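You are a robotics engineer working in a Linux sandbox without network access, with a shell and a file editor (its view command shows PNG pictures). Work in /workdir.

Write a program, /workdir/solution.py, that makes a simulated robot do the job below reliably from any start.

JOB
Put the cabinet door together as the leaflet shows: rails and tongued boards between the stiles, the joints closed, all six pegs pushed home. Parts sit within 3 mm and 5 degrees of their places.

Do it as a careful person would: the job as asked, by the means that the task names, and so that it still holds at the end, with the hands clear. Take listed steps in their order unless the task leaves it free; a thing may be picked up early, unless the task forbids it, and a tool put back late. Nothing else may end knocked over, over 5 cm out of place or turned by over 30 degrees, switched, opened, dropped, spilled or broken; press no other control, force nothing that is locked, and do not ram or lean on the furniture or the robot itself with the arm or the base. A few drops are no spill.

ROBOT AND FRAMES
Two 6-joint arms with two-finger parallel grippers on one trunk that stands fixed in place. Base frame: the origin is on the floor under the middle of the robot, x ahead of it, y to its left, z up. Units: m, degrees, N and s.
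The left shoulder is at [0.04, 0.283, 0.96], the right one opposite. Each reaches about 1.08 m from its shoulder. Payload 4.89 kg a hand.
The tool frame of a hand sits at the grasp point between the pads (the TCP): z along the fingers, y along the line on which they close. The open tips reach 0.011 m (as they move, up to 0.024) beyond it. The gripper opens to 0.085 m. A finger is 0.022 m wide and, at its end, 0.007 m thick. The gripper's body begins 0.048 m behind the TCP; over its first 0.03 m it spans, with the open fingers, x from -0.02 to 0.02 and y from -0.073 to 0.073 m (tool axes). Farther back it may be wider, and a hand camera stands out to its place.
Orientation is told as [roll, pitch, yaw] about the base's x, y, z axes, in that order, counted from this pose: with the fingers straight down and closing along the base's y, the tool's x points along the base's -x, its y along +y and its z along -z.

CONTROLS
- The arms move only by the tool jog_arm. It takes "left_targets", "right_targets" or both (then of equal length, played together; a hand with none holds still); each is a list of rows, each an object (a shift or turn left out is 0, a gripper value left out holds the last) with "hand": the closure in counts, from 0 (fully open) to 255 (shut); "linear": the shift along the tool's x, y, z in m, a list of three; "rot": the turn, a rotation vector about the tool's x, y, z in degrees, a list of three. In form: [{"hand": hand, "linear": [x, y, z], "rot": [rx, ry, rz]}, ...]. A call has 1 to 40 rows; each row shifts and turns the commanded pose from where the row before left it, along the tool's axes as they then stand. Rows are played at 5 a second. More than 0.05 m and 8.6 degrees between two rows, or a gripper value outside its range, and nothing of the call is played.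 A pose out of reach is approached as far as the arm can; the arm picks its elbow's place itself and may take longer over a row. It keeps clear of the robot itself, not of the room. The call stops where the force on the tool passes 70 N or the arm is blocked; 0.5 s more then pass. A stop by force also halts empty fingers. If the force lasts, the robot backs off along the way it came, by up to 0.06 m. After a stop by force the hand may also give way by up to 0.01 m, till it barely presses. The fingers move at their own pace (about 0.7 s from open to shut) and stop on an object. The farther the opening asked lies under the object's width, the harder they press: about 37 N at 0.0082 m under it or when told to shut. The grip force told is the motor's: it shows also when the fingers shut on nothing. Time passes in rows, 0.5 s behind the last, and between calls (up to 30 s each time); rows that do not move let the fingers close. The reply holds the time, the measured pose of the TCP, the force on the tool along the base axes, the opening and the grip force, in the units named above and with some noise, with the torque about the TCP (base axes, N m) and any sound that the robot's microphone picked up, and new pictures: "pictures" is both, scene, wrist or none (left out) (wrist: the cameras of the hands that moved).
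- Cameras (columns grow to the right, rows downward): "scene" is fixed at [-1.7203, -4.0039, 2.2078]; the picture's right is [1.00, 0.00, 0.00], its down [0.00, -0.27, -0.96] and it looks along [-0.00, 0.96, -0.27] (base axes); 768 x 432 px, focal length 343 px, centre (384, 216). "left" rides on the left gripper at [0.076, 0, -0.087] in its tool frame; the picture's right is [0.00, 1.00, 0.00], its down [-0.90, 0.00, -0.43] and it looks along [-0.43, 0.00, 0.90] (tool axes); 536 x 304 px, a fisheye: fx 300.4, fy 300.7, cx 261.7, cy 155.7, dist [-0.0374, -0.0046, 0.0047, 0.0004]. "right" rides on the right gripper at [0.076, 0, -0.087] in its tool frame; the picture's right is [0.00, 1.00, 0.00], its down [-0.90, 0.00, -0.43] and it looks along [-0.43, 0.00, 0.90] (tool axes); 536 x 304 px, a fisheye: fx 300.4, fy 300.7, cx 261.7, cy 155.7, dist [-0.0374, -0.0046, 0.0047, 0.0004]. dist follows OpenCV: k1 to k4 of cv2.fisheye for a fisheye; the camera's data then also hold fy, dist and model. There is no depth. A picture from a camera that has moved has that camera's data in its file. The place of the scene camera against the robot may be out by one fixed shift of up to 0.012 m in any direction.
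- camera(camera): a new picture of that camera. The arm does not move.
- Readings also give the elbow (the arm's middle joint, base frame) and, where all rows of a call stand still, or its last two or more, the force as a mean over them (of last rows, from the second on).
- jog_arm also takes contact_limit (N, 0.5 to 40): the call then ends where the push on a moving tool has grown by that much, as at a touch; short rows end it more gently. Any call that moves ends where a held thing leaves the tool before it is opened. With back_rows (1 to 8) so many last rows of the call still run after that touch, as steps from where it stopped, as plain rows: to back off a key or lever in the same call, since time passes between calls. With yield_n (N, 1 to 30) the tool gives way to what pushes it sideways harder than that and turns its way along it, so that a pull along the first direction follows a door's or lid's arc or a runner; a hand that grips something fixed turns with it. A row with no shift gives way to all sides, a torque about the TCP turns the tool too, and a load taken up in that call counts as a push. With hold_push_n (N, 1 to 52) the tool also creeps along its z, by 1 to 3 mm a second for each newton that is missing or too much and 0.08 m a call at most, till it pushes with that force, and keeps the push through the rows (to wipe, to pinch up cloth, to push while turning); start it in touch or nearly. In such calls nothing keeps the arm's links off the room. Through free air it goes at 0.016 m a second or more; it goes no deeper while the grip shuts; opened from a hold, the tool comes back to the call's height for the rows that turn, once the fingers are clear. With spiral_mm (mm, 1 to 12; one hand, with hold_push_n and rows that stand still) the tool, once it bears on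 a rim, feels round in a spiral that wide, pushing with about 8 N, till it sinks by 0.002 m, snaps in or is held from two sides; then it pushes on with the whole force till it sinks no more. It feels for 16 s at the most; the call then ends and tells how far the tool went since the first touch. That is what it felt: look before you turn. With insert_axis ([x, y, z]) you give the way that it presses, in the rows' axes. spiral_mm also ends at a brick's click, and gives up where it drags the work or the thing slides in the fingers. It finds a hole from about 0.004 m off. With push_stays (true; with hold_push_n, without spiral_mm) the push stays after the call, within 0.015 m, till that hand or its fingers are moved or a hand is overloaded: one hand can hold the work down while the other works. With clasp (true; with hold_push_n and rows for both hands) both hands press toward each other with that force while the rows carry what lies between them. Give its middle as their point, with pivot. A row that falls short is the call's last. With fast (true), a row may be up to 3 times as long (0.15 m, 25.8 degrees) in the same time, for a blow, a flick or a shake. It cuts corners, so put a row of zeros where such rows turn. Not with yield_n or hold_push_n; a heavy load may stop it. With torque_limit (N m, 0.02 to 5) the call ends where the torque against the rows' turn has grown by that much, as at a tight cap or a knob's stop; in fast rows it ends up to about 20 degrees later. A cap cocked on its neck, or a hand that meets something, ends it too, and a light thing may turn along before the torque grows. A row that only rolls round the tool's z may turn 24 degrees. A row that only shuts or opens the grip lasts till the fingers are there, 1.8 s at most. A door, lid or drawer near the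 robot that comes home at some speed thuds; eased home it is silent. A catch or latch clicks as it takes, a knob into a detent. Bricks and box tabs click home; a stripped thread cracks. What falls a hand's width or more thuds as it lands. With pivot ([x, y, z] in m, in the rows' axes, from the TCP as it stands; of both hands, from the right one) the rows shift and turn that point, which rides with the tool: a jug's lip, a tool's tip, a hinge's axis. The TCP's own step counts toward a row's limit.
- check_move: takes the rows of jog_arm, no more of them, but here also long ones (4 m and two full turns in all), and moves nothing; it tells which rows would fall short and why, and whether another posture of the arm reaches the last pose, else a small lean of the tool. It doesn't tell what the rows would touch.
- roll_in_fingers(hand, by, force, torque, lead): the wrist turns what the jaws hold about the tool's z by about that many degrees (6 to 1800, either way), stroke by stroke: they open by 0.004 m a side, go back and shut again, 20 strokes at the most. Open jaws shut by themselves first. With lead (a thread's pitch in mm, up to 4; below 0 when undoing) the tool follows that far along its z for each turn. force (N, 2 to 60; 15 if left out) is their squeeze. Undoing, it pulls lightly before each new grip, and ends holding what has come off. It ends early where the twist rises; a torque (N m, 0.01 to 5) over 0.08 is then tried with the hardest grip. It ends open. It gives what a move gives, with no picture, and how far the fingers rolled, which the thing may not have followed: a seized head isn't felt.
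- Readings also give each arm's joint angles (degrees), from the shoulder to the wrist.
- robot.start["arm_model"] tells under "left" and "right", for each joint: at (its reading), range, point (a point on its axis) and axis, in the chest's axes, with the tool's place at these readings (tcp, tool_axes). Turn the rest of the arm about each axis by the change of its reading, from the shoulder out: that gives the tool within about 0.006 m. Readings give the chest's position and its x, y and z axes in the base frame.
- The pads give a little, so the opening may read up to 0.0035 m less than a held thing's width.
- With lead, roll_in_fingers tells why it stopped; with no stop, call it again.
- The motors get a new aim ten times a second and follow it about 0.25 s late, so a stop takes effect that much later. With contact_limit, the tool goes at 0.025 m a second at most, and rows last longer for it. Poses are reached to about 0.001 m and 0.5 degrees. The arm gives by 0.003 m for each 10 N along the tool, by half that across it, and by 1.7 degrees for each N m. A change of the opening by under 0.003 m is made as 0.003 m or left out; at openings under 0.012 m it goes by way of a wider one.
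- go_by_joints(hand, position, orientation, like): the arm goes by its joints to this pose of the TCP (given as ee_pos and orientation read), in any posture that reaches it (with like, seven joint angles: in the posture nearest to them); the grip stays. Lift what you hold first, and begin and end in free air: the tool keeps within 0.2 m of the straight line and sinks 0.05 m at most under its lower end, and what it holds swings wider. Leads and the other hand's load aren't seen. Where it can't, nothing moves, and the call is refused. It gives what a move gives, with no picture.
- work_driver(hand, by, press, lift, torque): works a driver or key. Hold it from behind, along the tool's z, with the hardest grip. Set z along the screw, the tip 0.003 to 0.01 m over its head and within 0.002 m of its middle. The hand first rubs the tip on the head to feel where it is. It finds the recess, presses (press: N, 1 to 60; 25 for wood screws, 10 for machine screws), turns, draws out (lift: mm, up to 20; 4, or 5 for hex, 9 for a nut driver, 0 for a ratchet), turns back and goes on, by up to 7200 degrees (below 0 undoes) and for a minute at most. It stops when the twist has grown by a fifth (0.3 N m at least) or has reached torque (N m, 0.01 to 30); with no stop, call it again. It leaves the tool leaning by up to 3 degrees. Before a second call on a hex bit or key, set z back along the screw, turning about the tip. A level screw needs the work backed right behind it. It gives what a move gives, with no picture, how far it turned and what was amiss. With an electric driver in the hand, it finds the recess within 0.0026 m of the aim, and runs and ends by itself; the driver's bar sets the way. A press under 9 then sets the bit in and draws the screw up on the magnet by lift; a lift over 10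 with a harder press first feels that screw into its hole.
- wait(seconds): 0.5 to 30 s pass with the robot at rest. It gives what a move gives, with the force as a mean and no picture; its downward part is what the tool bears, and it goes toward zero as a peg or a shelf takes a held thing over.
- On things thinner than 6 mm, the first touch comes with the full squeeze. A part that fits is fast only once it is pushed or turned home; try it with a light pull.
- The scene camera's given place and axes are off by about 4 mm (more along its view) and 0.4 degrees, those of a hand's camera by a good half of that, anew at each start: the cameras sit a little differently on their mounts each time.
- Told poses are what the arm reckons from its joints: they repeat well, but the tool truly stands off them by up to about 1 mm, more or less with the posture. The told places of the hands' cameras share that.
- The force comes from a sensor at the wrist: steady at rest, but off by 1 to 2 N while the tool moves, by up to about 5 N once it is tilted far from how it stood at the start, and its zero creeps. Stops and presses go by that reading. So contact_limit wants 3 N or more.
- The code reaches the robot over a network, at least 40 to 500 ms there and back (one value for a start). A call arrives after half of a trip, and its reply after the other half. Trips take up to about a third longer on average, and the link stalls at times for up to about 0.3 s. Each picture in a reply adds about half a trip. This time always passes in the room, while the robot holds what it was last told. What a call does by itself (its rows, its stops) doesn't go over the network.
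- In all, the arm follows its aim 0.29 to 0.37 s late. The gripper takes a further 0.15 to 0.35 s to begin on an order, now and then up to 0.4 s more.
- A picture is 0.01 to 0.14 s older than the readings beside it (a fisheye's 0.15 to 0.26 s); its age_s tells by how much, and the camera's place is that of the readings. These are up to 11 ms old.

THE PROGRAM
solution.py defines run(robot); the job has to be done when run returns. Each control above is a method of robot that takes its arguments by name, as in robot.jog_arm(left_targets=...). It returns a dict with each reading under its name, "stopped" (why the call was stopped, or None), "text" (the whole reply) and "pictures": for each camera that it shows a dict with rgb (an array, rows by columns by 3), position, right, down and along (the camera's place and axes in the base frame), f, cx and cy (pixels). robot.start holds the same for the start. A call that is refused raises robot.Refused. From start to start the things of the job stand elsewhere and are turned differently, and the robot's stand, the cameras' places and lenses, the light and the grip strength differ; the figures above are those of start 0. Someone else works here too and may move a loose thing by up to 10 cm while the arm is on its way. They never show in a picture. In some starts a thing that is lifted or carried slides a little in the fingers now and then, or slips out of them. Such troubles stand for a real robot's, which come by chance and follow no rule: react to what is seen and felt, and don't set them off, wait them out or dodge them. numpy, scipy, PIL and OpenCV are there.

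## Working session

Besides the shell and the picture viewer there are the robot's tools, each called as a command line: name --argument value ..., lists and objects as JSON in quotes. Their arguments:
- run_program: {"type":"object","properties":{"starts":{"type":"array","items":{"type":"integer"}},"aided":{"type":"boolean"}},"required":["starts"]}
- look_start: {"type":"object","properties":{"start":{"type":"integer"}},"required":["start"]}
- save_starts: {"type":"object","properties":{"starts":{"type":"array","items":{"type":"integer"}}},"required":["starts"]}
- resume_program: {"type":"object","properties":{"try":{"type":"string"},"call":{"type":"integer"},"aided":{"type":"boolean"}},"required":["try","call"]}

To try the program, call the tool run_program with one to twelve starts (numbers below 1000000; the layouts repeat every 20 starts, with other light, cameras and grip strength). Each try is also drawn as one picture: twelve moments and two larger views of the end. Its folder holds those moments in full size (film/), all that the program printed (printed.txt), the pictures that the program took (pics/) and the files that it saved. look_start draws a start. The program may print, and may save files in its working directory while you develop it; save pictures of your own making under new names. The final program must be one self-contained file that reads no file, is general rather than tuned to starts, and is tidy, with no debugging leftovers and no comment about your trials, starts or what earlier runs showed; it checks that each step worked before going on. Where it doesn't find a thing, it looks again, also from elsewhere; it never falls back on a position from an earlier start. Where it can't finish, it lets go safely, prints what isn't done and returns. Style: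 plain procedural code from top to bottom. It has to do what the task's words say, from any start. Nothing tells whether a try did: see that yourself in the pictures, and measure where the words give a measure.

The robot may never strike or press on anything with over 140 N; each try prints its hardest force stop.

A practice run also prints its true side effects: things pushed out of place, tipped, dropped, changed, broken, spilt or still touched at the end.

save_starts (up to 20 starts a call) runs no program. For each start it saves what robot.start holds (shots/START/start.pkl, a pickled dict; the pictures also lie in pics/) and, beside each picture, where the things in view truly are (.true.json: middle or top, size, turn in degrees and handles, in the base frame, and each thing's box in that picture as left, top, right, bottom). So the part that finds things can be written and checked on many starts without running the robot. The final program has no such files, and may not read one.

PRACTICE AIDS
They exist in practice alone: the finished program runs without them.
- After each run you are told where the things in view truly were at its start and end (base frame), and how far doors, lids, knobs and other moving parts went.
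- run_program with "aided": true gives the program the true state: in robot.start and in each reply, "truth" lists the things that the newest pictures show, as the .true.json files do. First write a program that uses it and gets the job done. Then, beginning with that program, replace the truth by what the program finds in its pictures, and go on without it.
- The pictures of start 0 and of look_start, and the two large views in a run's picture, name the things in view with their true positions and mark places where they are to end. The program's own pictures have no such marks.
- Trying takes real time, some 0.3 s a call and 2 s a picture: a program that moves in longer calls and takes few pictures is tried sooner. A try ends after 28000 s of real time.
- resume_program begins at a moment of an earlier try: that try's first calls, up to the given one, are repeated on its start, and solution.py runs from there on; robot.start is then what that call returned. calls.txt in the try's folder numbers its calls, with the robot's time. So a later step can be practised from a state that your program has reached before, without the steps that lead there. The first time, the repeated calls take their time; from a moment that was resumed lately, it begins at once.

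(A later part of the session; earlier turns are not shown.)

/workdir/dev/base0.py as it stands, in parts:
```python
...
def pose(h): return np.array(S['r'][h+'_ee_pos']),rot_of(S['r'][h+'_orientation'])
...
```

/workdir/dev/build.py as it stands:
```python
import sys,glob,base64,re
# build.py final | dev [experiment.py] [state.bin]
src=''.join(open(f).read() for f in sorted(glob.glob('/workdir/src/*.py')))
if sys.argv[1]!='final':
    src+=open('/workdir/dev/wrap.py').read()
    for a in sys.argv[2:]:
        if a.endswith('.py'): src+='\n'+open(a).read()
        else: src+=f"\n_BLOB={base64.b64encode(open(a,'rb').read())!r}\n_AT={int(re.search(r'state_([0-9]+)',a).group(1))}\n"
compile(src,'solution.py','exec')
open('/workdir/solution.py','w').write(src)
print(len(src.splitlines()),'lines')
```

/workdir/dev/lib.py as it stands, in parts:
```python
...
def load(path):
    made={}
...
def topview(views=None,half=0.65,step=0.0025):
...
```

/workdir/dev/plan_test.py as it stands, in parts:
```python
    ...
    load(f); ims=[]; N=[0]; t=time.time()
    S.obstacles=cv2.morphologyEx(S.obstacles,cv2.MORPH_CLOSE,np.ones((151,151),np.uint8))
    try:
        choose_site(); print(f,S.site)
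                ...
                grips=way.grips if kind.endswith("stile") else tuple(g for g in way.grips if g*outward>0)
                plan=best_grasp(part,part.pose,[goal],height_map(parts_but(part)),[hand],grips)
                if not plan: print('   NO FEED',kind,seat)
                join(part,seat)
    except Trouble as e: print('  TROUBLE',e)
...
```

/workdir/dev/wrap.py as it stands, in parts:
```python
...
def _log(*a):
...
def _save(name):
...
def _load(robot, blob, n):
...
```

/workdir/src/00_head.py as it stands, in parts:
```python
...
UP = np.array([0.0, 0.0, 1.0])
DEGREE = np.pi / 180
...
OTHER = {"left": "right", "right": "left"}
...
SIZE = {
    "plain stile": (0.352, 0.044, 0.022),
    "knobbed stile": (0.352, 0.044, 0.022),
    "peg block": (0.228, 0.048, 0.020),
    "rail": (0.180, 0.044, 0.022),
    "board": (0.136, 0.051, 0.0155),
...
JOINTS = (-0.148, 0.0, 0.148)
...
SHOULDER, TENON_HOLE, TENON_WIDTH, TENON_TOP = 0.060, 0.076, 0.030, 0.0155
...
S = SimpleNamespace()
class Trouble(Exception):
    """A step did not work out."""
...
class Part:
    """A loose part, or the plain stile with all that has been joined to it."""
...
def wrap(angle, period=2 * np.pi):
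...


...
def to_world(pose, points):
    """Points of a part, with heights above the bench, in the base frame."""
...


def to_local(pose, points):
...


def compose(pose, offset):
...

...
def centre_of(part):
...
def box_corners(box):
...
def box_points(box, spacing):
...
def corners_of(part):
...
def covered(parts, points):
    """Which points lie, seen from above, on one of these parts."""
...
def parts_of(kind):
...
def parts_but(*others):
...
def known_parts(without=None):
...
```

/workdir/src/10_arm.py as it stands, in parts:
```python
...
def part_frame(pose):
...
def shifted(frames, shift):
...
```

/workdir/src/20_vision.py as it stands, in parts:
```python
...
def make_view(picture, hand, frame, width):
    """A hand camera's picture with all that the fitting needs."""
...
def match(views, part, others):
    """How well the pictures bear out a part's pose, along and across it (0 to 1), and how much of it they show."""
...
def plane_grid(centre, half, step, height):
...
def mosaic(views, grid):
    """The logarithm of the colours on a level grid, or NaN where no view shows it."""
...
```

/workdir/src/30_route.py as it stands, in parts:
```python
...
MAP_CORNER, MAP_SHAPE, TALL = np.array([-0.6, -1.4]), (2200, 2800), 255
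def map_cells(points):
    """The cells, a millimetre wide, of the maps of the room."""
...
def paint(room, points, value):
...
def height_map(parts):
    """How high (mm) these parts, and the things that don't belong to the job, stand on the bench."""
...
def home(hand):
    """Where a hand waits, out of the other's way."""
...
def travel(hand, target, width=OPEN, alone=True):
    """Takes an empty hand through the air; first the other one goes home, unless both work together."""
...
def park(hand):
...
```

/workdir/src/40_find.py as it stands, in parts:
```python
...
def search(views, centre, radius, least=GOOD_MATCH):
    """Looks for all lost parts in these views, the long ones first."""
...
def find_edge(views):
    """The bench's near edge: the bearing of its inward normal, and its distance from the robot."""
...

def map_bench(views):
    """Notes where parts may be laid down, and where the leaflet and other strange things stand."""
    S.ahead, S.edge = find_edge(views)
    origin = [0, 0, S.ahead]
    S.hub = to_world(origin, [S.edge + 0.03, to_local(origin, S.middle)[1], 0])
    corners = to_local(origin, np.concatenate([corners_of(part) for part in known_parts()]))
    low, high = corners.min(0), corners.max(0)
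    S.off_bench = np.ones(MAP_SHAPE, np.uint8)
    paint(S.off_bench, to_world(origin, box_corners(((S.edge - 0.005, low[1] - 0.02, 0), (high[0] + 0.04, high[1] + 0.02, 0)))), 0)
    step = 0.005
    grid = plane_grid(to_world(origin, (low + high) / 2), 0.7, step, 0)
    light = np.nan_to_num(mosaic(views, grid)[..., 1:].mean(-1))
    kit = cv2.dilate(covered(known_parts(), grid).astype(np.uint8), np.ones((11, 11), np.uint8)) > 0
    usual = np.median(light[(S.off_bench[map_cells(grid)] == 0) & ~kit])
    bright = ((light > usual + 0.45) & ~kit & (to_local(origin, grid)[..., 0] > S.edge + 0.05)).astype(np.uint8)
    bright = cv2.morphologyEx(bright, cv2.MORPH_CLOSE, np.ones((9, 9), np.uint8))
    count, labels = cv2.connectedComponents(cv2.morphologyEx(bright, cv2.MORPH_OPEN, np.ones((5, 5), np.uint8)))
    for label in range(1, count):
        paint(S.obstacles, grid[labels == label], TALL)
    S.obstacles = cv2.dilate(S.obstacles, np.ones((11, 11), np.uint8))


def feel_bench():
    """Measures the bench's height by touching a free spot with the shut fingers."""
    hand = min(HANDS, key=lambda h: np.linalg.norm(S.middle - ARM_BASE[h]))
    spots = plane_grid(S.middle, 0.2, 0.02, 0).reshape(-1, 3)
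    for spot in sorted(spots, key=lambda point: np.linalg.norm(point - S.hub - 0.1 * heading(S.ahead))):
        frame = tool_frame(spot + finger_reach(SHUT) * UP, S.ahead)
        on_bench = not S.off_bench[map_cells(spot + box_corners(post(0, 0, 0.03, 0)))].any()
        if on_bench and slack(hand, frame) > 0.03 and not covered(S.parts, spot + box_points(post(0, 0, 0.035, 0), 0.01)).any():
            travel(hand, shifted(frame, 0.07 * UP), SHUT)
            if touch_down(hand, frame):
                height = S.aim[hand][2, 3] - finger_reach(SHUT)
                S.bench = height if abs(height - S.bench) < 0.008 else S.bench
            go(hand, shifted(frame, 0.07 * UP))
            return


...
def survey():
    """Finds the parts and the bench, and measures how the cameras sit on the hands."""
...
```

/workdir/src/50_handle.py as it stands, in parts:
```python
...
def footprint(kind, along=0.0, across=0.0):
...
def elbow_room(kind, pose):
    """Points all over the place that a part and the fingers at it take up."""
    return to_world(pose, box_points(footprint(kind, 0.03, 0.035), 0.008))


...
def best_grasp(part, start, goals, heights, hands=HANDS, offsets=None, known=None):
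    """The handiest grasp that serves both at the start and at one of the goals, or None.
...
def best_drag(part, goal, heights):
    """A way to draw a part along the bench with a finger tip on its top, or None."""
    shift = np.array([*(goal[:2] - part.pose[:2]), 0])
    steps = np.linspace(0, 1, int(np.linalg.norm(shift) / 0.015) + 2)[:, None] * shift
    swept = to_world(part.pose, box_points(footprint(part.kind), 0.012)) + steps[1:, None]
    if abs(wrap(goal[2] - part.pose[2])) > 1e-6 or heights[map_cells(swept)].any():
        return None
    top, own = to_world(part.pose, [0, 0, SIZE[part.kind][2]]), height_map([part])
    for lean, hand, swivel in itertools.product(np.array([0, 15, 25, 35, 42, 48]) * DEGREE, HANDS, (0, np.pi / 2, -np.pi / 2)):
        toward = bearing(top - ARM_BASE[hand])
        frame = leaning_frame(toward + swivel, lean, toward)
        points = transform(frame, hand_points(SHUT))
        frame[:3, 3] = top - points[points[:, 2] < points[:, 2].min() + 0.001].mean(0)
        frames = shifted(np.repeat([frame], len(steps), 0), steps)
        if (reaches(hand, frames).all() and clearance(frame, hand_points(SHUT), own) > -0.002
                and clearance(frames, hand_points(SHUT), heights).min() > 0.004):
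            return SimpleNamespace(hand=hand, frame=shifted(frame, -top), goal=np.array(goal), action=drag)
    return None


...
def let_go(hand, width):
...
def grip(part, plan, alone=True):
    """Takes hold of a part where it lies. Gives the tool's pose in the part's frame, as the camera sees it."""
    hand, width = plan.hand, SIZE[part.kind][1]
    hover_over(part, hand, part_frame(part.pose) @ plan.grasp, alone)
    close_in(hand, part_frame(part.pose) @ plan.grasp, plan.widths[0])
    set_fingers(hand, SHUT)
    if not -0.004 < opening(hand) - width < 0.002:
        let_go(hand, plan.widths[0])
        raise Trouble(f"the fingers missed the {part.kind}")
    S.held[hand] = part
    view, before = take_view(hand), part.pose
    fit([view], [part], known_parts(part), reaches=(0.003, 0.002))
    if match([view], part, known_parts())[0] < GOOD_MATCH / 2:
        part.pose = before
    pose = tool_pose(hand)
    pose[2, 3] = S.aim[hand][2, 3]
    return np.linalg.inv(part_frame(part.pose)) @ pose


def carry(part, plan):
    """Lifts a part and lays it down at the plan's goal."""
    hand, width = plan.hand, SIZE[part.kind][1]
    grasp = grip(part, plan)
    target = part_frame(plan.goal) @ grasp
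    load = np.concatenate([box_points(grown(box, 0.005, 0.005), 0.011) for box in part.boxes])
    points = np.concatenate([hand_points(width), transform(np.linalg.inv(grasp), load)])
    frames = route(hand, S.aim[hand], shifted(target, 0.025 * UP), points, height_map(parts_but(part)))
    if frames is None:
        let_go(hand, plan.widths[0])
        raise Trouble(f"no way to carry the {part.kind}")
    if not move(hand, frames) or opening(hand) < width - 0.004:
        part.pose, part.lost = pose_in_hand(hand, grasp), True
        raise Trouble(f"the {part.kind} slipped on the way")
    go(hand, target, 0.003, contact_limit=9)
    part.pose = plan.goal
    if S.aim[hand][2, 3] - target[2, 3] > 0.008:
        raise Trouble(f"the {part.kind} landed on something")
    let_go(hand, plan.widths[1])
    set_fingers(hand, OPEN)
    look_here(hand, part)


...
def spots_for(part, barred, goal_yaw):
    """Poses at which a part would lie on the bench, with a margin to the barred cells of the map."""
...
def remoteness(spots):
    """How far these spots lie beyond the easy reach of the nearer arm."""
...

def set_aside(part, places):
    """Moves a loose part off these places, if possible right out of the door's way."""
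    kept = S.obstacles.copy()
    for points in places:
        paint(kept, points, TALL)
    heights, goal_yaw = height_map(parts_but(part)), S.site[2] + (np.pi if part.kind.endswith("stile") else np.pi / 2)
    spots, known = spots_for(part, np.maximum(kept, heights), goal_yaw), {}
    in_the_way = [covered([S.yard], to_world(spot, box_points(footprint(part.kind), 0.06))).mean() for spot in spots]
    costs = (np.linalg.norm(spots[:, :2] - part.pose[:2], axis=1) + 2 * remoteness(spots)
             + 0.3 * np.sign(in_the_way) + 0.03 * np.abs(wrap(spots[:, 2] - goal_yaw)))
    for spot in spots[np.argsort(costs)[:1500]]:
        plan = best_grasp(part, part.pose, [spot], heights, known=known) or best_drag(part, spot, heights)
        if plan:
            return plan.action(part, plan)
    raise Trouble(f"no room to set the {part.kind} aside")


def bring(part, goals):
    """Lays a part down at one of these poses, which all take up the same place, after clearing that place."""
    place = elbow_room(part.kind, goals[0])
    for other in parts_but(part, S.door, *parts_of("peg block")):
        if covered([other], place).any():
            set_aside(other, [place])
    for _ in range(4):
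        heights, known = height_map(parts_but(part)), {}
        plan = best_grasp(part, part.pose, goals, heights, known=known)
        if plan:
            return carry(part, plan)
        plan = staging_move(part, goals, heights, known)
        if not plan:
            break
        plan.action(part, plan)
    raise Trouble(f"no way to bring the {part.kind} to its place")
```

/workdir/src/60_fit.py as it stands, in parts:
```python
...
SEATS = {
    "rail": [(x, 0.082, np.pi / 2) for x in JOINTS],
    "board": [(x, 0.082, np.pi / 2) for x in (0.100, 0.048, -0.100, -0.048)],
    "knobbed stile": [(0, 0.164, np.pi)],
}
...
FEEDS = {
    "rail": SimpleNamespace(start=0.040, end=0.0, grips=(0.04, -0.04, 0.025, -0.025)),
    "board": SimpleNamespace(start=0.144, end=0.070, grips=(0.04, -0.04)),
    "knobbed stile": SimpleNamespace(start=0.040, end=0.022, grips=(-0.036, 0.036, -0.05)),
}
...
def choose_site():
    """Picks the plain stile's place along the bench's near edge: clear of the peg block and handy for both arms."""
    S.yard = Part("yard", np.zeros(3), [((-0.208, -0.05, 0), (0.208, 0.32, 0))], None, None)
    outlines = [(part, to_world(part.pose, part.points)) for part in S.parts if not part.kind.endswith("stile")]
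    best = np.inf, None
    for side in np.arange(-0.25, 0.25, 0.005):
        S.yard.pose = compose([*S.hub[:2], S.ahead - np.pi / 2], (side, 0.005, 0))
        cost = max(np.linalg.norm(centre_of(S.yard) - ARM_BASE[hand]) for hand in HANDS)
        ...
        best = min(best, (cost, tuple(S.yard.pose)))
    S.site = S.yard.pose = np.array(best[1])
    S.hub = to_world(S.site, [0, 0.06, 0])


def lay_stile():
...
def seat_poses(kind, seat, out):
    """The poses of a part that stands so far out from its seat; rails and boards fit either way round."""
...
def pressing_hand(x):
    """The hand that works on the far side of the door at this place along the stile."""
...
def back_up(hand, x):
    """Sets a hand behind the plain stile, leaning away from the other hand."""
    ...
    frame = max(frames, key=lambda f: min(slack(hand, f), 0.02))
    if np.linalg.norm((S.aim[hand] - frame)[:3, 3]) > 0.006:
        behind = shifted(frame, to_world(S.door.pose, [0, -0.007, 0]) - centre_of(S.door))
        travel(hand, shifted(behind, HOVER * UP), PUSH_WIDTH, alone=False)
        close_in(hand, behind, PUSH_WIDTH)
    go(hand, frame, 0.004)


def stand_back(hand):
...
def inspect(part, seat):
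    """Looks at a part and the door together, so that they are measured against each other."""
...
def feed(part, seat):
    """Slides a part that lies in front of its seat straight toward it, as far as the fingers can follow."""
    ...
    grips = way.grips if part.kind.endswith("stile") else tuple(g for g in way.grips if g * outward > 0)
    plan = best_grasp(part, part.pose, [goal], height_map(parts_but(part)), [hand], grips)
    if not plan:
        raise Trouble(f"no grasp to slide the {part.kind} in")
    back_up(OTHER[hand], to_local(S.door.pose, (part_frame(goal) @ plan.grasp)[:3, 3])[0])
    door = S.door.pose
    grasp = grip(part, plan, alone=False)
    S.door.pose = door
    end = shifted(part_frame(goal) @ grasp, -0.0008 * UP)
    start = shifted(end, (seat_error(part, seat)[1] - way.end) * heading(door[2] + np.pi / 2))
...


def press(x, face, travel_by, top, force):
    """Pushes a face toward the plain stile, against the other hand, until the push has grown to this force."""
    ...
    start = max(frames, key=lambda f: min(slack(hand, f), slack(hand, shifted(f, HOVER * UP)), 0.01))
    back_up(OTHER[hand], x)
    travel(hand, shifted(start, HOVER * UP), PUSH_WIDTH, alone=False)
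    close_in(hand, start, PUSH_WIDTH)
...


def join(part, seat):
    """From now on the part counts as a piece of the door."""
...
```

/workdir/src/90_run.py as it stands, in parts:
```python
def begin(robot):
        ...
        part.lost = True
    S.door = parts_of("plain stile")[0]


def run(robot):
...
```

```bash
cd /workdir && python3 - <<'E'
p='/workdir/src/50_handle.py'
s=open(p).read()
s=s.replace("footprint(kind, 0.03, 0.035), 0.008))","footprint(kind, 0.012, 0.026), 0.008))")
a=s.index('def set_aside'); b=s.index('def bring')
s=s[:a]+'''def set_aside(part, place):
    """Moves a loose part off a place, to where it stays out of the way for longest."""
    heights, goal_yaw = height_map(parts_but(part)), S.site[2] + (np.pi if part.kind.endswith("stile") else np.pi / 2)
    barred, needed = heights.copy(), np.zeros(MAP_SHAPE, np.uint8)
    paint(barred, place, TALL)
    for urgency, (kind, seat) in enumerate([step for step in S.steps if step[0] != "knobbed stile"][::-1]):
        for out in (0, FEEDS[kind].start):
            paint(needed, elbow_room(kind, compose(S.site, np.add(seat, (0, out, 0)))), 8 + urgency)
    spots, outline, known = spots_for(part, barred, goal_yaw), box_points(footprint(part.kind, 0.005, 0.005), 0.025), {}
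    costs = np.array([0.06 * needed[map_cells(to_world(spot, outline))].max() for spot in spots])
    costs += 0.5 * np.linalg.norm(spots[:, :2] - part.pose[:2], axis=1) + 2 * remoteness(spots)
    costs += 0.03 * np.abs(wrap(spots[:, 2] - goal_yaw))
    for spot in spots[np.argsort(costs)]:
        plan = best_grasp(part, part.pose, [spot], heights, known=known) or best_drag(part, spot, heights)
        if plan:
            return plan.action(part, plan)
    raise Trouble(f"no room to set the {part.kind} aside")


'''+s[b:]
s=s.replace("set_aside(other, [place])","set_aside(other, place)")
s=s.replace('''    shift = np.array([*(goal[:2] - part.pose[:2]), 0])
    steps''','''    if abs(wrap(goal[2] - part.pose[2])) > 1e-6:
        return None
    shift = np.array([*(goal[:2] - part.pose[:2]), 0])
    steps''').replace("if abs(wrap(goal[2] - part.pose[2])) > 1e-6 or heights[map_cells(swept)].any():","if heights[map_cells(swept)].any():")
open(p,'w').write(s)

p='/workdir/src/60_fit.py'
s=open(p).read()
s=s.replace('''    S.yard = Part("yard", np.zeros(3), [((-0.208, -0.05, 0), (0.208, 0.32, 0))], None, None)
''','''    yard = Part("yard", np.zeros(3), [((-0.199, -0.05, 0), (0.199, 0.23, 0))], None, None)
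''').replace("S.site = S.yard.pose = ","S.site = ").replace("S.yard","yard")
s=s.replace("plan = best_grasp(part, part.pose, [goal], height_map(parts_but(part)), [hand], grips)","plan = best_grasp(part, part.pose, [goal], height_map(parts_but(part, S.door)), [hand], grips)")
s=s.replace('''    door = S.door.pose
    grasp = grip(part, plan, alone=False)
    S.door.pose = door
''','''    door, plan.widths = S.door.pose, np.minimum(plan.widths, SIZE[part.kind][1] + 0.015)
    grasp = grip(part, plan, alone=False)
    S.door.pose = door
''').replace("    let_go(hand, plan.widths[1])\n\n\ndef press","    let_go(hand, SIZE[part.kind][1] + 0.007)\n\n\ndef press").replace("end=0.022, grips=(-0.036","end=0.020, grips=(-0.036")
open(p,'w').write(s)

p='/workdir/src/40_find.py'
s=open(p).read()
a=s.index('def map_bench'); b=s.index('def feel_bench')
s=s[:a]+'''def map_bench(views):
    """Notes where parts may be laid down, and where the leaflet and other strange things stand."""
    S.ahead, S.edge = find_edge(views)
    origin, step = [0, 0, S.ahead], 0.005
    S.hub = to_world(origin, [S.edge + 0.03, to_local(origin, S.middle)[1], 0])
    corners = to_local(origin, np.concatenate([corners_of(part) for part in known_parts()]))
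    (_, right, _), (far, left, _) = corners.min(0), corners.max(0)
    grid = plane_grid(S.middle, 0.75, step, 0)
    depth, side, _ = np.moveaxis(to_local(origin, grid), -1, 0)
    light = np.nan_to_num(mosaic(views, grid)[..., 1:].mean(-1))
    bare = (depth > S.edge + 0.04) & (cv2.dilate(covered(known_parts(), grid).astype(np.uint8), np.ones((11, 11))) == 0)
    usual = np.median(light[bare & (depth < far) & (side > right) & (side < left)])
    for _ in range(13):
        if abs(np.median(light[(depth > S.edge + 0.02) & (depth < far) & (np.abs(side - right + 0.015) < step)]) - usual) < 0.4:
            right -= 0.01
    S.off_bench = np.ones(MAP_SHAPE, np.uint8)
    paint(S.off_bench, to_world(origin, box_corners(((S.edge - 0.005, right, 0), (far + 0.04, left + 0.02, 0)))), 0)
    bright = cv2.morphologyEx((bare & (light > usual + 0.45)).astype(np.uint8), cv2.MORPH_CLOSE, np.ones((9, 9)))
    count, labels = cv2.connectedComponents(cv2.morphologyEx(bright, cv2.MORPH_OPEN, np.ones((5, 5))))
    for label in range(1, count):
        paint(S.obstacles, grid[labels == label], TALL)
    S.obstacles = cv2.dilate(S.obstacles, np.ones((11, 11)))


'''+s[b:]
open(p,'w').write(s)
p='/workdir/src/90_run.py'
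s=open(p).read()
s=s.replace('''    S.door = parts_of("plain stile")[0]
''','''    S.door = parts_of("plain stile")[0]
    S.steps = [(kind, seat) for kind in SEATS for seat in SEATS[kind]]
''')
open(p,'w').write(s)
p='/workdir/dev/plan_test.py'
s=open(p).read()
s=s.replace("    S.obstacles=cv2.morphologyEx(S.obstacles,cv2.MORPH_CLOSE,np.ones((151,151),np.uint8))\n","""    import os
    vp=os.path.dirname(f)+'/views.pkl'
    if os.path.exists(vp):
        S.obstacles[:]=0; views=[make_view(*v[:4]) for v in pickle.load(open(vp,'rb'))][:8]; map_bench(views); maps.append(topview(views,0.75,0.003))
    S.steps=[(kind, seat) for kind in SEATS for seat in SEATS[kind]]
""").replace("V='-v'","maps=[]\nV='-v'").replace("join(part,seat)","join(part,seat); S.steps.pop(0)").replace("height_map(parts_but(part)),[hand]","height_map(parts_but(part,S.door)),[hand]")
s+="""
if maps:
    while len(maps)%3: maps.append(maps[0]*0)
    cv2.imwrite('dev/m.png',np.vstack([np.hstack(maps[i:i+3]) for i in range(0,len(maps),3)]))
"""
open(p,'w').write(s)
E
python3 dev/plan_test.py -v runs/011_start{1,5,7,8,18}/state* | grep -v "carry .* \(rail\|board\) .*route [0-9]"
```

```text
runs/011_start1/state_0036_survey.bin [ 0.6501 -0.0191 -1.5668]
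   carry right knobbed stile (0.01,0.04,7) -> (0.47,0.15,-90) off 0.005 lean 0 w [0.068 0.068] route 21
   carry right plain stile (0.02,0.23,28) -> (0.00,0.00,0) off 0.000 lean 0 w [0.068 0.068] route 10
   carry right knobbed stile (0.47,0.15,-90) -> (-0.00,0.20,-180) off -0.030 lean 0 w [0.068 0.068] route 20
  moves 10 time 1.0
runs/011_start5/state_0036_survey.bin [ 0.6494 -0.0647 -1.567 ]
   carry right plain stile (-0.00,0.27,176) -> (0.00,0.00,0) off -0.004 lean 16 w [0.068 0.068] route 35
   carry right knobbed stile (0.04,0.13,-171) -> (0.47,0.15,-90) off 0.005 lean 0 w [0.068 0.068] route 19
   carry right knobbed stile (0.47,0.15,-90) -> (-0.00,0.20,-180) off -0.030 lean 0 w [0.068 0.068] route 20
  moves 10 time 1.0
runs/011_start7/state_0035_survey.bin [ 0.6509 -0.1114 -1.5682]
   carry right knobbed stile (-0.01,0.02,-4) -> (0.48,0.15,-90) off 0.005 lean 0 w [0.068 0.068] route 20
   carry right plain stile (-0.04,0.24,-128) -> (0.00,0.00,0) off 0.000 lean 0 w [0.068 0.068] route 23
   carry right knobbed stile (0.48,0.15,-90) -> (-0.00,0.20,-180) off -0.030 lean 0 w [0.068 0.068] route 20
  moves 11 time 1.1
runs/011_start8/state_0036_survey.bin [ 0.6978 -0.0107 -1.571 ]
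   drag right plain stile (0.01,0.32,-168) -> (0.03,0.23,-168) lean 35
   carry left plain stile (0.03,0.23,-168) -> (0.00,0.00,0) off 0.009 lean 32 w [0.068 0.068] route 48
   carry right knobbed stile (-0.01,0.11,-5) -> (0.50,0.15,90) off 0.005 lean 0 w [0.068 0.068] route 21
   carry right knobbed stile (0.50,0.15,90) -> (-0.00,0.20,-180) off -0.034 lean 16 w [0.068 0.068] route 20
  moves 11 time 0.9
runs/011_start18/state_0034_survey.bin [ 0.6126  0.3097 -0.7842]
   carry left knobbed stile (-0.01,0.06,159) -> (-0.02,0.09,-180) off 0.005 lean 0 w [0.068 0.068] route 8
   carry left plain stile (-0.07,0.23,-167) -> (0.00,0.00,0) off 0.000 lean 0 w [0.068 0.068] route 35
   carry left knobbed stile (-0.02,0.09,-180) -> (-0.02,0.27,-180) off 0.005 lean 0 w [0.068 0.068] route 9
   carry left knobbed stile (-0.02,0.27,-180) -> (-0.32,0.27,120) off 0.005 lean 0 w [0.068 0.068] route 27
   drag left board (0.31,0.36,112) -> (0.16,0.27,112) lean 35
   carry left knobbed stile (-0.32,0.27,120) -> (0.00,0.20,-180) off -0.030 lean 0 w [0.068 0.068] route 16
  moves 13 time 1.2
```

View /workdir/dev/m.png

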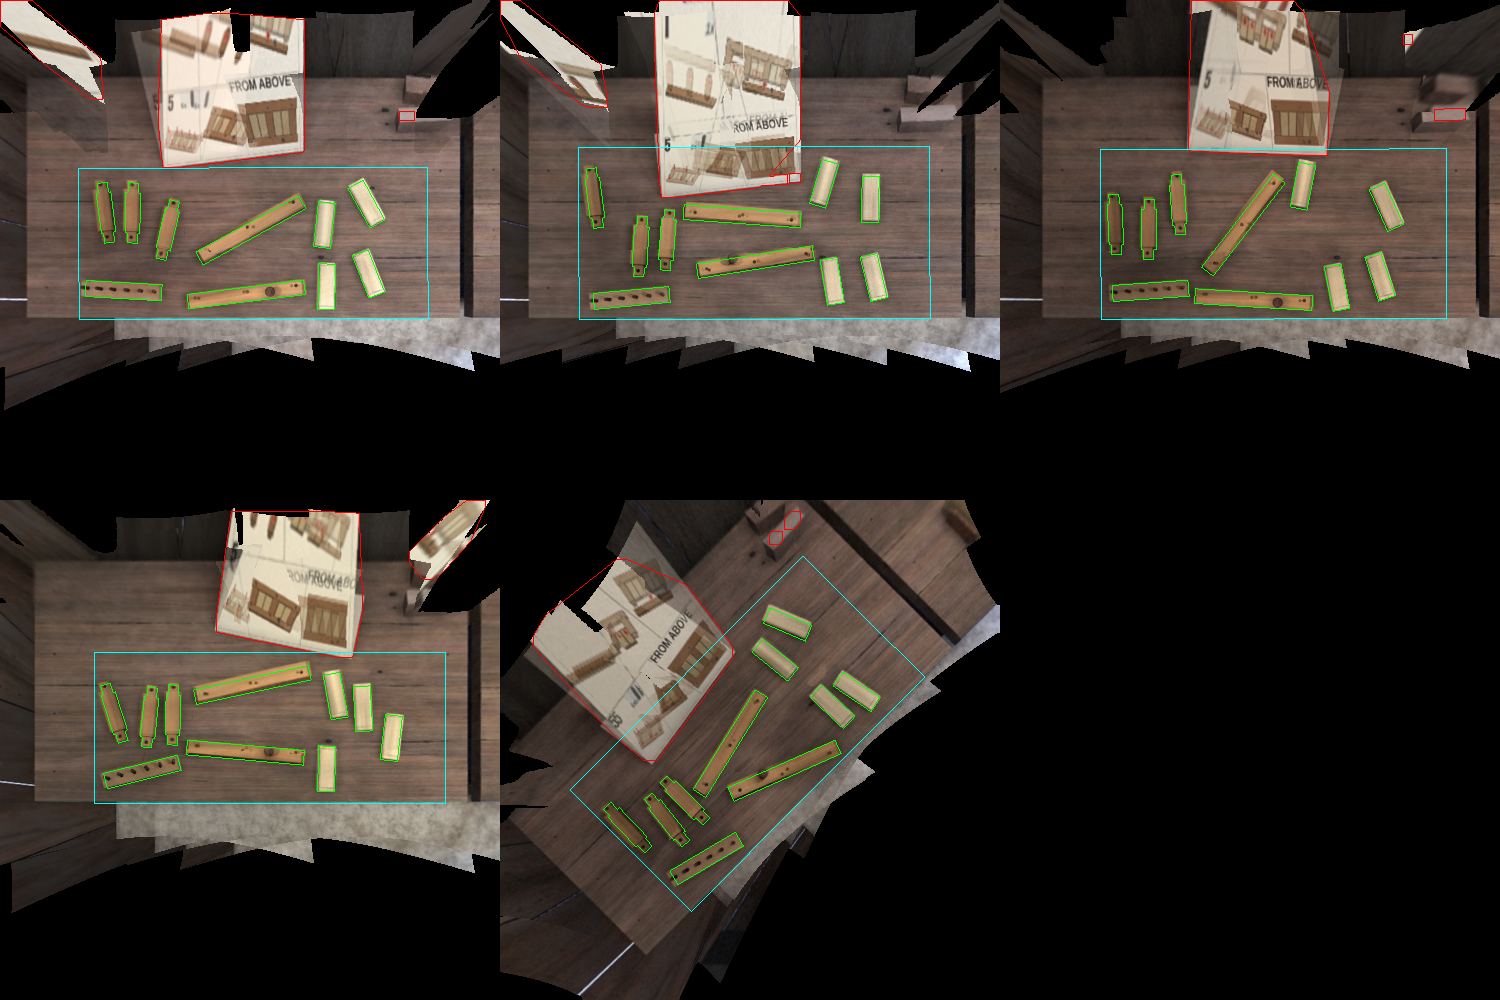

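```bash
cd /workdir && cat >> src/60_fit.py <<'E'
def press_home(part, seat, out):
    """Presses a part that stands at most so far out from its seat all the way in."""
    if part.kind == "knobbed stile":
        for x in (0.0, JOINTS[0], JOINTS[2]):
            press(x, seat[1] + 0.022 + out, out, 0.022, 40)
    else:
        press(seat[0], seat[1] + SIZE[part.kind][0] / 2 + out, out, TENON_TOP, 40 if part.kind == "rail" else 25)
    stand_back(OTHER[pressing_hand(JOINTS[2] if part.kind == "knobbed stile" else seat[0])])
    part.pose = min(seat_poses(part.kind, seat, 0), key=lambda pose: abs(wrap(pose[2] - part.pose[2])))


def fit_part(kind, seat):
    """Brings the nearest part of a kind into a seat, and sees that it is home."""
    way = FEEDS[kind]
    front = to_world(S.door.pose, [seat[0], seat[1] + way.start / 2, 0])
    part = min(parts_of(kind), key=lambda p: np.linalg.norm(centre_of(p) - front))
    for _ in range(6):
        side, out, turned = seat_error(part, seat)
        if abs(side) > 0.006 or abs(turned) > 4 * DEGREE or out > way.start + 0.015:
            bring(part, seat_poses(kind, seat, way.start))
        elif out > way.start - 0.009:
            feed(part, seat)
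            press_home(part, seat, way.start - 0.01 if kind != "board" else way.end + 0.005)
        elif out > 0.001:
            press_home(part, seat, out)
        else:
            return join(part, seat)
        inspect(part, seat)
    raise Trouble(f"the {kind} does not go home")


E
python3 - <<'E'
p='/workdir/src/60_fit.py'
s=open(p).read()
s=s.replace('''    if np.linalg.norm((S.aim[hand] - frame)[:3, 3]) > 0.006:
''','''    if np.linalg.norm((S.aim[hand] - frame)[:3, 3]) > 0.006:
        if S.aim[hand][2, 3] < S.bench + 0.06:
            stand_back(hand)
''')
s=s.replace('''    back_up(OTHER[hand], x)
    travel(hand, shifted(start''','''    if S.aim[hand][2, 3] < S.bench + 0.06:
        stand_back(hand)
    if to_local(S.door.pose, S.aim[OTHER[hand]][:3, 3])[1] > 0 or to_local(S.door.pose, S.aim[hand][:3, 3])[1] < 0.12:
        park(hand)
    back_up(OTHER[hand], x)
    travel(hand, shifted(start''')
s=s.replace('''    back_up(OTHER[hand], to_local(''','''    travel(hand, shifted(part_frame(part.pose) @ plan.grasp, HOVER * UP))
    back_up(OTHER[hand], to_local(''')
open(p,'w').write(s)
E
cat >> dev/wrap.py <<'E'
_se0 = seat_error
def seat_error(part, seat):
    e = _se0(part, seat)
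    _log("     seat_error", _sys._getframe(1).f_code.co_name, part.kind, seat[0], "side %.1f out %.1f turn %.2f" % (e[0]*1000, e[1]*1000, np.degrees(e[2])))
    return e
_grip0 = grip
def grip(part, plan, alone=True):
    g = _grip0(part, plan, alone)
    d = np.linalg.inv(plan.grasp) @ g
    _log("     grip", part.kind, plan.hand, "in tool mm", np.round(d[:3, 3] * 1000, 1), "deg", np.round(Rotation.from_matrix(d[:3, :3]).as_rotvec(degrees=True), 2))
    return g
E
cat > dev/e1.py <<'E'
def _main(robot):
    if "_BLOB" in globals(): _load(robot,_BLOB,_AT)
    else:
        begin(robot); survey(); choose_site(); _save("survey")
        lay_stile(); _save("stile")
    while S.steps:
        fit_part(*S.steps[0]); k=S.steps.pop(0)[0]; _save(k.split()[0])
E
python3 dev/build.py dev dev/e1.py
```

```text
1417 lines
```

run_program --starts '[1]' --aided true

```text
start 1: the program ran to its end; ended at 213 s after 82 calls; force stops 0; side effects: cdoor hinge stile is still touched; picture: runs/012_start1/film.png
truly, at the start (base frame, m): plain door stile middle [0.877, -0.043, 0.751], turned 119.0 degrees; knobbed door stile middle [0.685, -0.029, 0.764], turned -83.0 degrees; door rail middle [0.878, 0.207, 0.751], turned -103.0 degrees; door rail middle [0.929, 0.312, 0.751], turned -91.0 degrees; door rail middle [0.93, 0.392, 0.751], turned -83.0 degrees; tongued board middle [0.709, -0.27, 0.749], turned -91.0 degrees; tongued board middle [0.747, -0.396, 0.749], turned -69.0 degrees; tongued board middle [0.895, -0.263, 0.749], turned -96.0 degrees; tongued board middle [0.957, -0.389, 0.749], turned -61.0 degrees; door peg middle [0.701, 0.434, 0.768], turned -93.0 degrees; door peg middle [0.699, 0.396, 0.768], turned -93.0 degrees; door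 peg middle [0.697, 0.358, 0.768], turned -93.0 degrees; door peg middle [0.695, 0.32, 0.768], turned -93.0 degrees; door peg middle [0.693, 0.282, 0.768], turned -93.0 degrees; door peg middle [0.691, 0.244, 0.768], turned -93.0 degrees; peg block middle [0.696, 0.339, 0.75], turned -93.0 degrees
truly, at the end (base frame, m): plain door stile middle [0.653, -0.019, 0.751], turned 90.0 degrees; knobbed door stile middle [0.803, -0.489, 0.764], turned -180.0 degrees; door rail middle [0.774, 0.129, 0.751], turned -90.0 degrees; door rail middle [0.929, 0.312, 0.751], turned -91.0 degrees; door rail middle [0.93, 0.392, 0.751], turned -83.0 degrees; tongued board middle [0.709, -0.27, 0.749], turned -91.0 degrees; tongued board middle [0.747, -0.396, 0.749], turned -69.0 degrees; tongued board middle [0.895, -0.263, 0.749], turned -96.0 degrees; tongued board middle [0.957, -0.389, 0.749], turned -61.0 degrees; door peg middle [0.701, 0.434, 0.768], turned -93.0 degrees; door peg middle [0.699, 0.396, 0.768], turned -93.0 degrees; door peg middle [0.697, 0.358, 0.768], turned -93.0 degrees; door peg middle [0.695, 0.32, 0.768], turned -93.0 degrees; door peg middle [0.693, 0.282, 0.768], turned -93.0 degrees; door peg middle [0.691, 0.244, 0.768], turned -93.0 degrees; peg block middle [0.696, 0.339, 0.75], turned -93.0 degrees
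rt, seat)
    ~~~~^^^^^^^^^^^^
  File "solution.py", line 1216, in feed
    grasp = grip(part, plan, alone=False)
  File "solution.py", line 1406, in grip
    g = _grip0(part, plan, alone)
  File "solution.py", line 972, in grip
    hover_over(part, hand, part_frame(part.pose) @ plan.grasp, alone)
    ~~~~~~~~~~^^^^^^^^^^^^^^^^^^^^^^^^^^^^^^^^^^^^^^^^^^^^^^^^^^^^^^^
  File "solution.py", line 948, in hover_over
    view = look_here(hand, part)
  File "solution.py", line 820, in look_here
    raise Trouble(f"the {part.kind} is not where it was")
<run_path>.Trouble: the rail is not where it was

calls 82 real 188
```

```bash
cd /workdir && cat > dev/lg.py <<'E'
import sys,re
# lg.py rundir from to [all]
lines=open(sys.argv[1]+'/log.txt').read().split('\n')
a,b=int(sys.argv[2]),int(sys.argv[3]); n=0
mode=sys.argv[4] if len(sys.argv)>4 else ''
for l in lines:
    m=re.match(r'(\d+) ',l)
    if m: n=int(m.group(1))
    if not a<=n<=b: continue
    if mode!='all':
        if 'take_view' in l: continue
        if m and re.search(r'travel [LR]|set_fingers',l) and "['" not in l and '["' not in l and 'grip>set_fingers' not in l: continue
        mm=re.search(r'match \w+ .*\] ([\d.]+) ([\d.]+)',l)
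        if mm and float(mm.group(1))>0.85 and mode!='m': continue
    l=re.sub(r"; the commanded pose now.*","",l).replace("the force on the tool changed by as much as was asked","LIMIT").replace("'contact_limit': ","cl")
    print(l[:260].replace(', ',' '))
E
python3 dev/lg.py runs/012_start1 36 90 all | head -110; ls runs/012_start1/pics/*.png | tail -4
```

```text
36 t=105 survey>feel_bench R 2  [0.76 -0.0382 0.8335] [0.0 0.2 0.3] F [-0.3 0.3 -0.3] w 0.0  
== saved survey 36
37 t=111 grip>grip>hover_over>travel R 17  [0.6861 -0.033 0.841] [0.2 0.0 96.8] F [0.0 -0.2 0.1] w 0.085  
38 grip>hover_over>look_here>take_view camera right
     match update knobbed stile [0.6847 -0.0279 -83.1003] 0.97 0.52 (-1.1 -0.2 -0.1)
39 t=113 grip>grip>close_in>set_fingers R 1  [0.6861 -0.0331 0.841] [0.2 0.0 96.8] F [-0.3 -0.2 0.1] w 0.068  
40 t=117 carry>grip>grip>close_in R 16 {cl7} [0.6863 -0.033 0.7664] [0.2 0.0 96.8] F [-0.5 -0.1 0.6] w 0.068  
41 t=120 carry>grip>grip>set_fingers R 1  [0.6864 -0.033 0.7668] [0.4 0.0 96.8] F [-1.9 0.2 4.1] w 0.0439  
42 carry>grip>grip>take_view camera right
     match grip knobbed stile [0.6857 -0.0282 -83.2256] 0.00 0.00 (-0.8 -0.2 -0.2)
     grip knobbed stile right in tool mm [ 0.2 -1.1  0. ] deg [-0.4 -0.   0.1]
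43 t=126 lay_stile>bring>set_aside>carry R 21  [0.7986 -0.4895 0.791] [0.4 -0.1 0.3] F [-0.4 0.0 -1.6] w 0.0439  
44 t=129 lay_stile>bring>set_aside>carry R 9 {cl9} [0.799 -0.4898 0.7666] [0.4 0.0 0.3] F [-0.5 -0.3 0.3] w 0.0439  
45 t=131 set_aside>carry>let_go>set_fingers R 1  [0.7988 -0.4897 0.7661] [0.4 -0.1 0.3] F [-0.1 -0.2 0.5] w 0.0684  
46 t=133 bring>set_aside>carry>let_go R 4  [0.7984 -0.4895 0.8402] [0.4 -0.1 0.3] F [-0.6 0.4 -0.1] w 0.0684  
47 t=134 bring>set_aside>carry>set_fingers R 1  [0.7985 -0.4895 0.8403] [0.4 -0.1 0.3] F [-0.5 0.4 -0.1] w 0.0853  
48 set_aside>carry>look_here>take_view camera right
     match update knobbed stile [0.8041 -0.4891 -179.6633] 0.98 0.51 (-1.1 0.1 0.3)
     match update board [0.8944 -0.262 173.9818] 0.92 0.48 (-0.7 0.9 -0.0)
     match update board [0.709 -0.27 178.6527] 0.97 0.46 (0.0 -0.0 -0.3)
     match update board [0.7463 -0.3958 21.492] 1.00 0.69 (-0.5 0.4 0.5)
49 t=140 grip>grip>hover_over>travel R 20  [0.8779 -0.0422 0.8401] [0.1 0.0 118.8] F [-0.5 -0.2 0.0] w 0.0853  
50 grip>hover_over>look_here>take_view camera right
     match update plain stile [0.8767 -0.0416 -61.4267] 1.00 0.56 (-1.3 0.4 -0.4)
51 t=143 grip>grip>close_in>set_fingers R 1  [0.8779 -0.0423 0.8401] [0.1 0.0 118.8] F [-0.4 -0.2 0.1] w 0.0684  
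52 t=147 carry>grip>grip>close_in R 15 {cl7} [0.8777 -0.041 0.7654] [0.2 0.0 118.8] F [-0.4 -0.2 0.1] w 0.0684  
53 t=149 carry>grip>grip>set_fingers R 1  [0.8772 -0.041 0.7659] [0.2 0.0 118.8] F [-0.7 -0.1 0.6] w 0.0439  
54 carry>grip>grip>take_view camera right
     match grip plain stile [0.8773 -0.0417 -61.4265] 0.00 0.00 (-0.6 -0.5 -0.4)
     grip plain stile right in tool mm [-0.3 -0.8  0. ] deg [-0.2   0.   -0.23]
55 t=154 lay_stile>bring>carry R 12  [0.6524 -0.0183 0.7911] [0.4 0.2 90.5] F [0.1 0.3 -1.6] w 0.0439  
56 t=156 lay_stile>bring>carry R 9 {cl9} [0.6525 -0.0179 0.7663] [0.4 0.1 90.5] F [-0.3 0.3 -1.2] w 0.0439  
57 t=158 bring>carry>let_go>set_fingers R 1  [0.6526 -0.0179 0.7665] [0.3 0.1 90.5] F [-0.2 0.3 0.3] w 0.0688  
58 t=160 lay_stile>bring>carry>let_go R 4  [0.6525 -0.0181 0.8407] [0.3 0.1 90.5] F [-0.3 -0.1 -0.1] w 0.0688  
59 t=162 lay_stile>bring>carry>set_fingers R 1  [0.6527 -0.018 0.8408] [0.3 0.1 90.5] F [-0.3 0.2 -0.4] w 0.0853  
60 bring>carry>look_here>take_view camera right
     match update plain stile [0.6526 -0.0187 -89.6211] 1.00 0.56 (-0.3 0.6 0.4)
== saved stile 60
     seat_error fit_part rail -0.148 side -75.8 out 145.6 turn -13.61
61 t=167 hover_over>travel>park>travel R 16  [0.4803 -0.3675 1.0005] [0.0 -0.2 0.4] F [-0.2 0.4 -0.3] w 0.0853  
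62 t=171 grip>grip>hover_over>travel L 15  [0.8789 0.2065 0.8408] [0.4 -0.3 -13.2] F [-0.1 0.6 -0.1] w 0.0853  
63 grip>hover_over>look_here>take_view camera left
     match update rail [0.8789 0.2072 166.8021] 0.68 0.89 (0.8 0.4 -0.2)
     match update rail [0.9296 0.3122 179.0886] 0.97 0.57 (0.6 0.2 0.1)
     match update rail [0.9307 0.3927 7.4082] 0.90 0.86 (0.8 0.6 0.4)
64 t=174 grip>grip>close_in>set_fingers L 1  [0.8788 0.2065 0.8408] [0.4 -0.3 -13.2] F [-0.3 0.5 0.0] w 0.0684  
65 t=178 carry>grip>grip>close_in L 16 {cl7} [0.8794 0.2062 0.7657] [0.4 -0.3 -13.2] F [0.0 0.5 0.0] w 0.0684  
66 t=181 carry>grip>grip>set_fingers L 1  [0.8795 0.2063 0.7659] [0.4 -0.4 -13.2] F [0.1 0.7 0.0] w 0.0439  
67 carry>grip>grip>take_view camera left
     match grip rail [0.8789 0.2068 166.9061] 1.00 0.29 (0.7 0.9 -0.1)
     grip rail left in tool mm [-0.7 -0.3  0. ] deg [-0.4 -0.4  0.1]
68 t=184 fit_part>bring>carry L 10  [0.7749 0.1291 0.7907] [0.4 -0.7 0.1] F [0.6 0.7 -0.7] w 0.0439  
69 t=187 fit_part>bring>carry L 9 {cl9} [0.7751 0.1291 0.7658] [0.4 -0.5 0.1] F [0.5 0.6 2.0] w 0.0439  
70 t=189 bring>carry>let_go>set_fingers L 1  [0.775 0.1291 0.7657] [0.4 -0.4 0.1] F [0.1 0.3 0.3] w 0.068  
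71 t=191 fit_part>bring>carry>let_go L 4  [0.7748 0.1294 0.8398] [0.4 -0.4 0.1] F [-0.1 0.7 -0.6] w 0.068  
72 t=193 fit_part>bring>carry>set_fingers L 1  [0.7748 0.1294 0.8399] [0.4 -0.4 0.1] F [0.2 0.6 -0.4] w 0.085  
73 bring>carry>look_here>take_view camera left
     match update rail [0.7743 0.129 -179.8302] 0.68 0.89 (0.3 0.0 0.2)
     match update peg block [0.697 0.3392 86.9503] 1.00 0.44 (-0.2 1.0 -0.0)
     match update rail [0.9297 0.3915 7.1355] 0.86 0.37 (-0.3 -0.4 0.1)
74 t=196 fit_part>inspect>views_of>travel L 6  [0.7135 0.1293 0.8922] [0.4 -0.4 0.1] F [0.4 0.4 0.0] w 0.085  
75 fit_part>inspect>views_of>take_view camera left
     match inspect plain stile [0.6529 -0.0194 -89.6066] 1.00 0.74 (0.4 0.9 0.4)
     match inspect rail [0.7742 0.1288 -179.8408] 0.77 0.98 (0.2 -0.2 0.2)
     seat_error fit_part rail -0.148 side 0.7 out 40.3 turn -0.23
76 t=199 fit_part>feed>travel L 6  [0.8136 0.1284 0.8396] [0.0 -0.2 0.1] F [-0.1 0.3 -0.1] w 0.085  
77 t=204 fit_part>feed>back_up>travel R 17  [0.6022 0.1289 0.8451] [0.1 -26.9 0.6] F [-1.3 0.0 0.6] w 0.032  
78 t=205 feed>back_up>close_in>set_fingers R 1  [0.6022 0.1289 0.8452] [0.1 -26.9 0.6] F [-1.6 -0.3 0.6] w 0.032  
79 t=209 fit_part>feed>back_up>close_in R 16 {cl7} [0.603 0.1287 0.7703] [0.1 -26.9 0.6] F [-1.3 0.4 1.1] w 0.032  
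80 t=211 fit_part>feed>back_up R 2  [0.6098 0.1287 0.7695] [0.1 -26.9 0.6] F [-1.8 0.1 0.7] w 0.032  
81 t=213 grip>grip>hover_over>travel L 4  [0.8146 0.1283 0.8398] [0.0 -0.2 0.1] F [-0.3 0.0 -0.5] w 0.085  
82 grip>hover_over>look_here>take_view camera left
     match update rail [0.7739 0.1292 -179.8366] 0.52 0.61 (-0.1 0.2 0.2)
     match update rail [0.9291 0.3127 179.9652] 0.84 0.39 (0.1 0.7 1.0)
     match update rail [0.9296 0.392 7.6725] 0.81 0.50 (-0.4 0.0 0.7)
  !! TROUBLE grip>grip>hover_over>look_here the rail is not where it was
Traceback (most recent call last):
  File "solution.py" line 1395 in run
    (_main if "_main" in globals() else _run0)(_Proxy(robot))
    ~~~~~~~~~~~~~~~~~~~~~~~~~~~~~~~~~~~~~~~~~~^^^^^^^^^^^^^^^
  File "solution.py" line 1417 in _main
    fit_part(*S.steps[0]); k=S.steps.pop(0)[0]; _save(k.split()[0])
    ~~~~~~~~^^^^^^^^^^^^^
  File "solution.py" line 1282 in fit_part
    feed(part seat)
    ~~~~^^^^^^^^^^^^
  File "solution.py" line 1216 in feed
    grasp = grip(part plan alone=False)
  File "solution.py" line 1406 in grip
    g = _grip0(part plan alone)
  File "solution.py" line 972 in grip
    hover_over(part hand part_frame(part.pose) @ plan.grasp alone)
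    ~~~~~~~~~~^^^^^^^^^^^^^^^^^^^^^^^^^^^^^^^^^^^^^^^^^^^^^^^^^^^^^^^
  File "solution.py" line 948 in hover_over
    view = look_here(hand part)
  File "solution.py" line 820 in look_here
    raise Trouble(f"the {part.kind} is not where it was")
<run_path>.Trouble: the rail is not where it was


runs/012_start1/pics/088_left.png
runs/012_start1/pics/095_left.png
runs/012_start1/pics/097_left.png
runs/012_start1/pics/105_left.png
```

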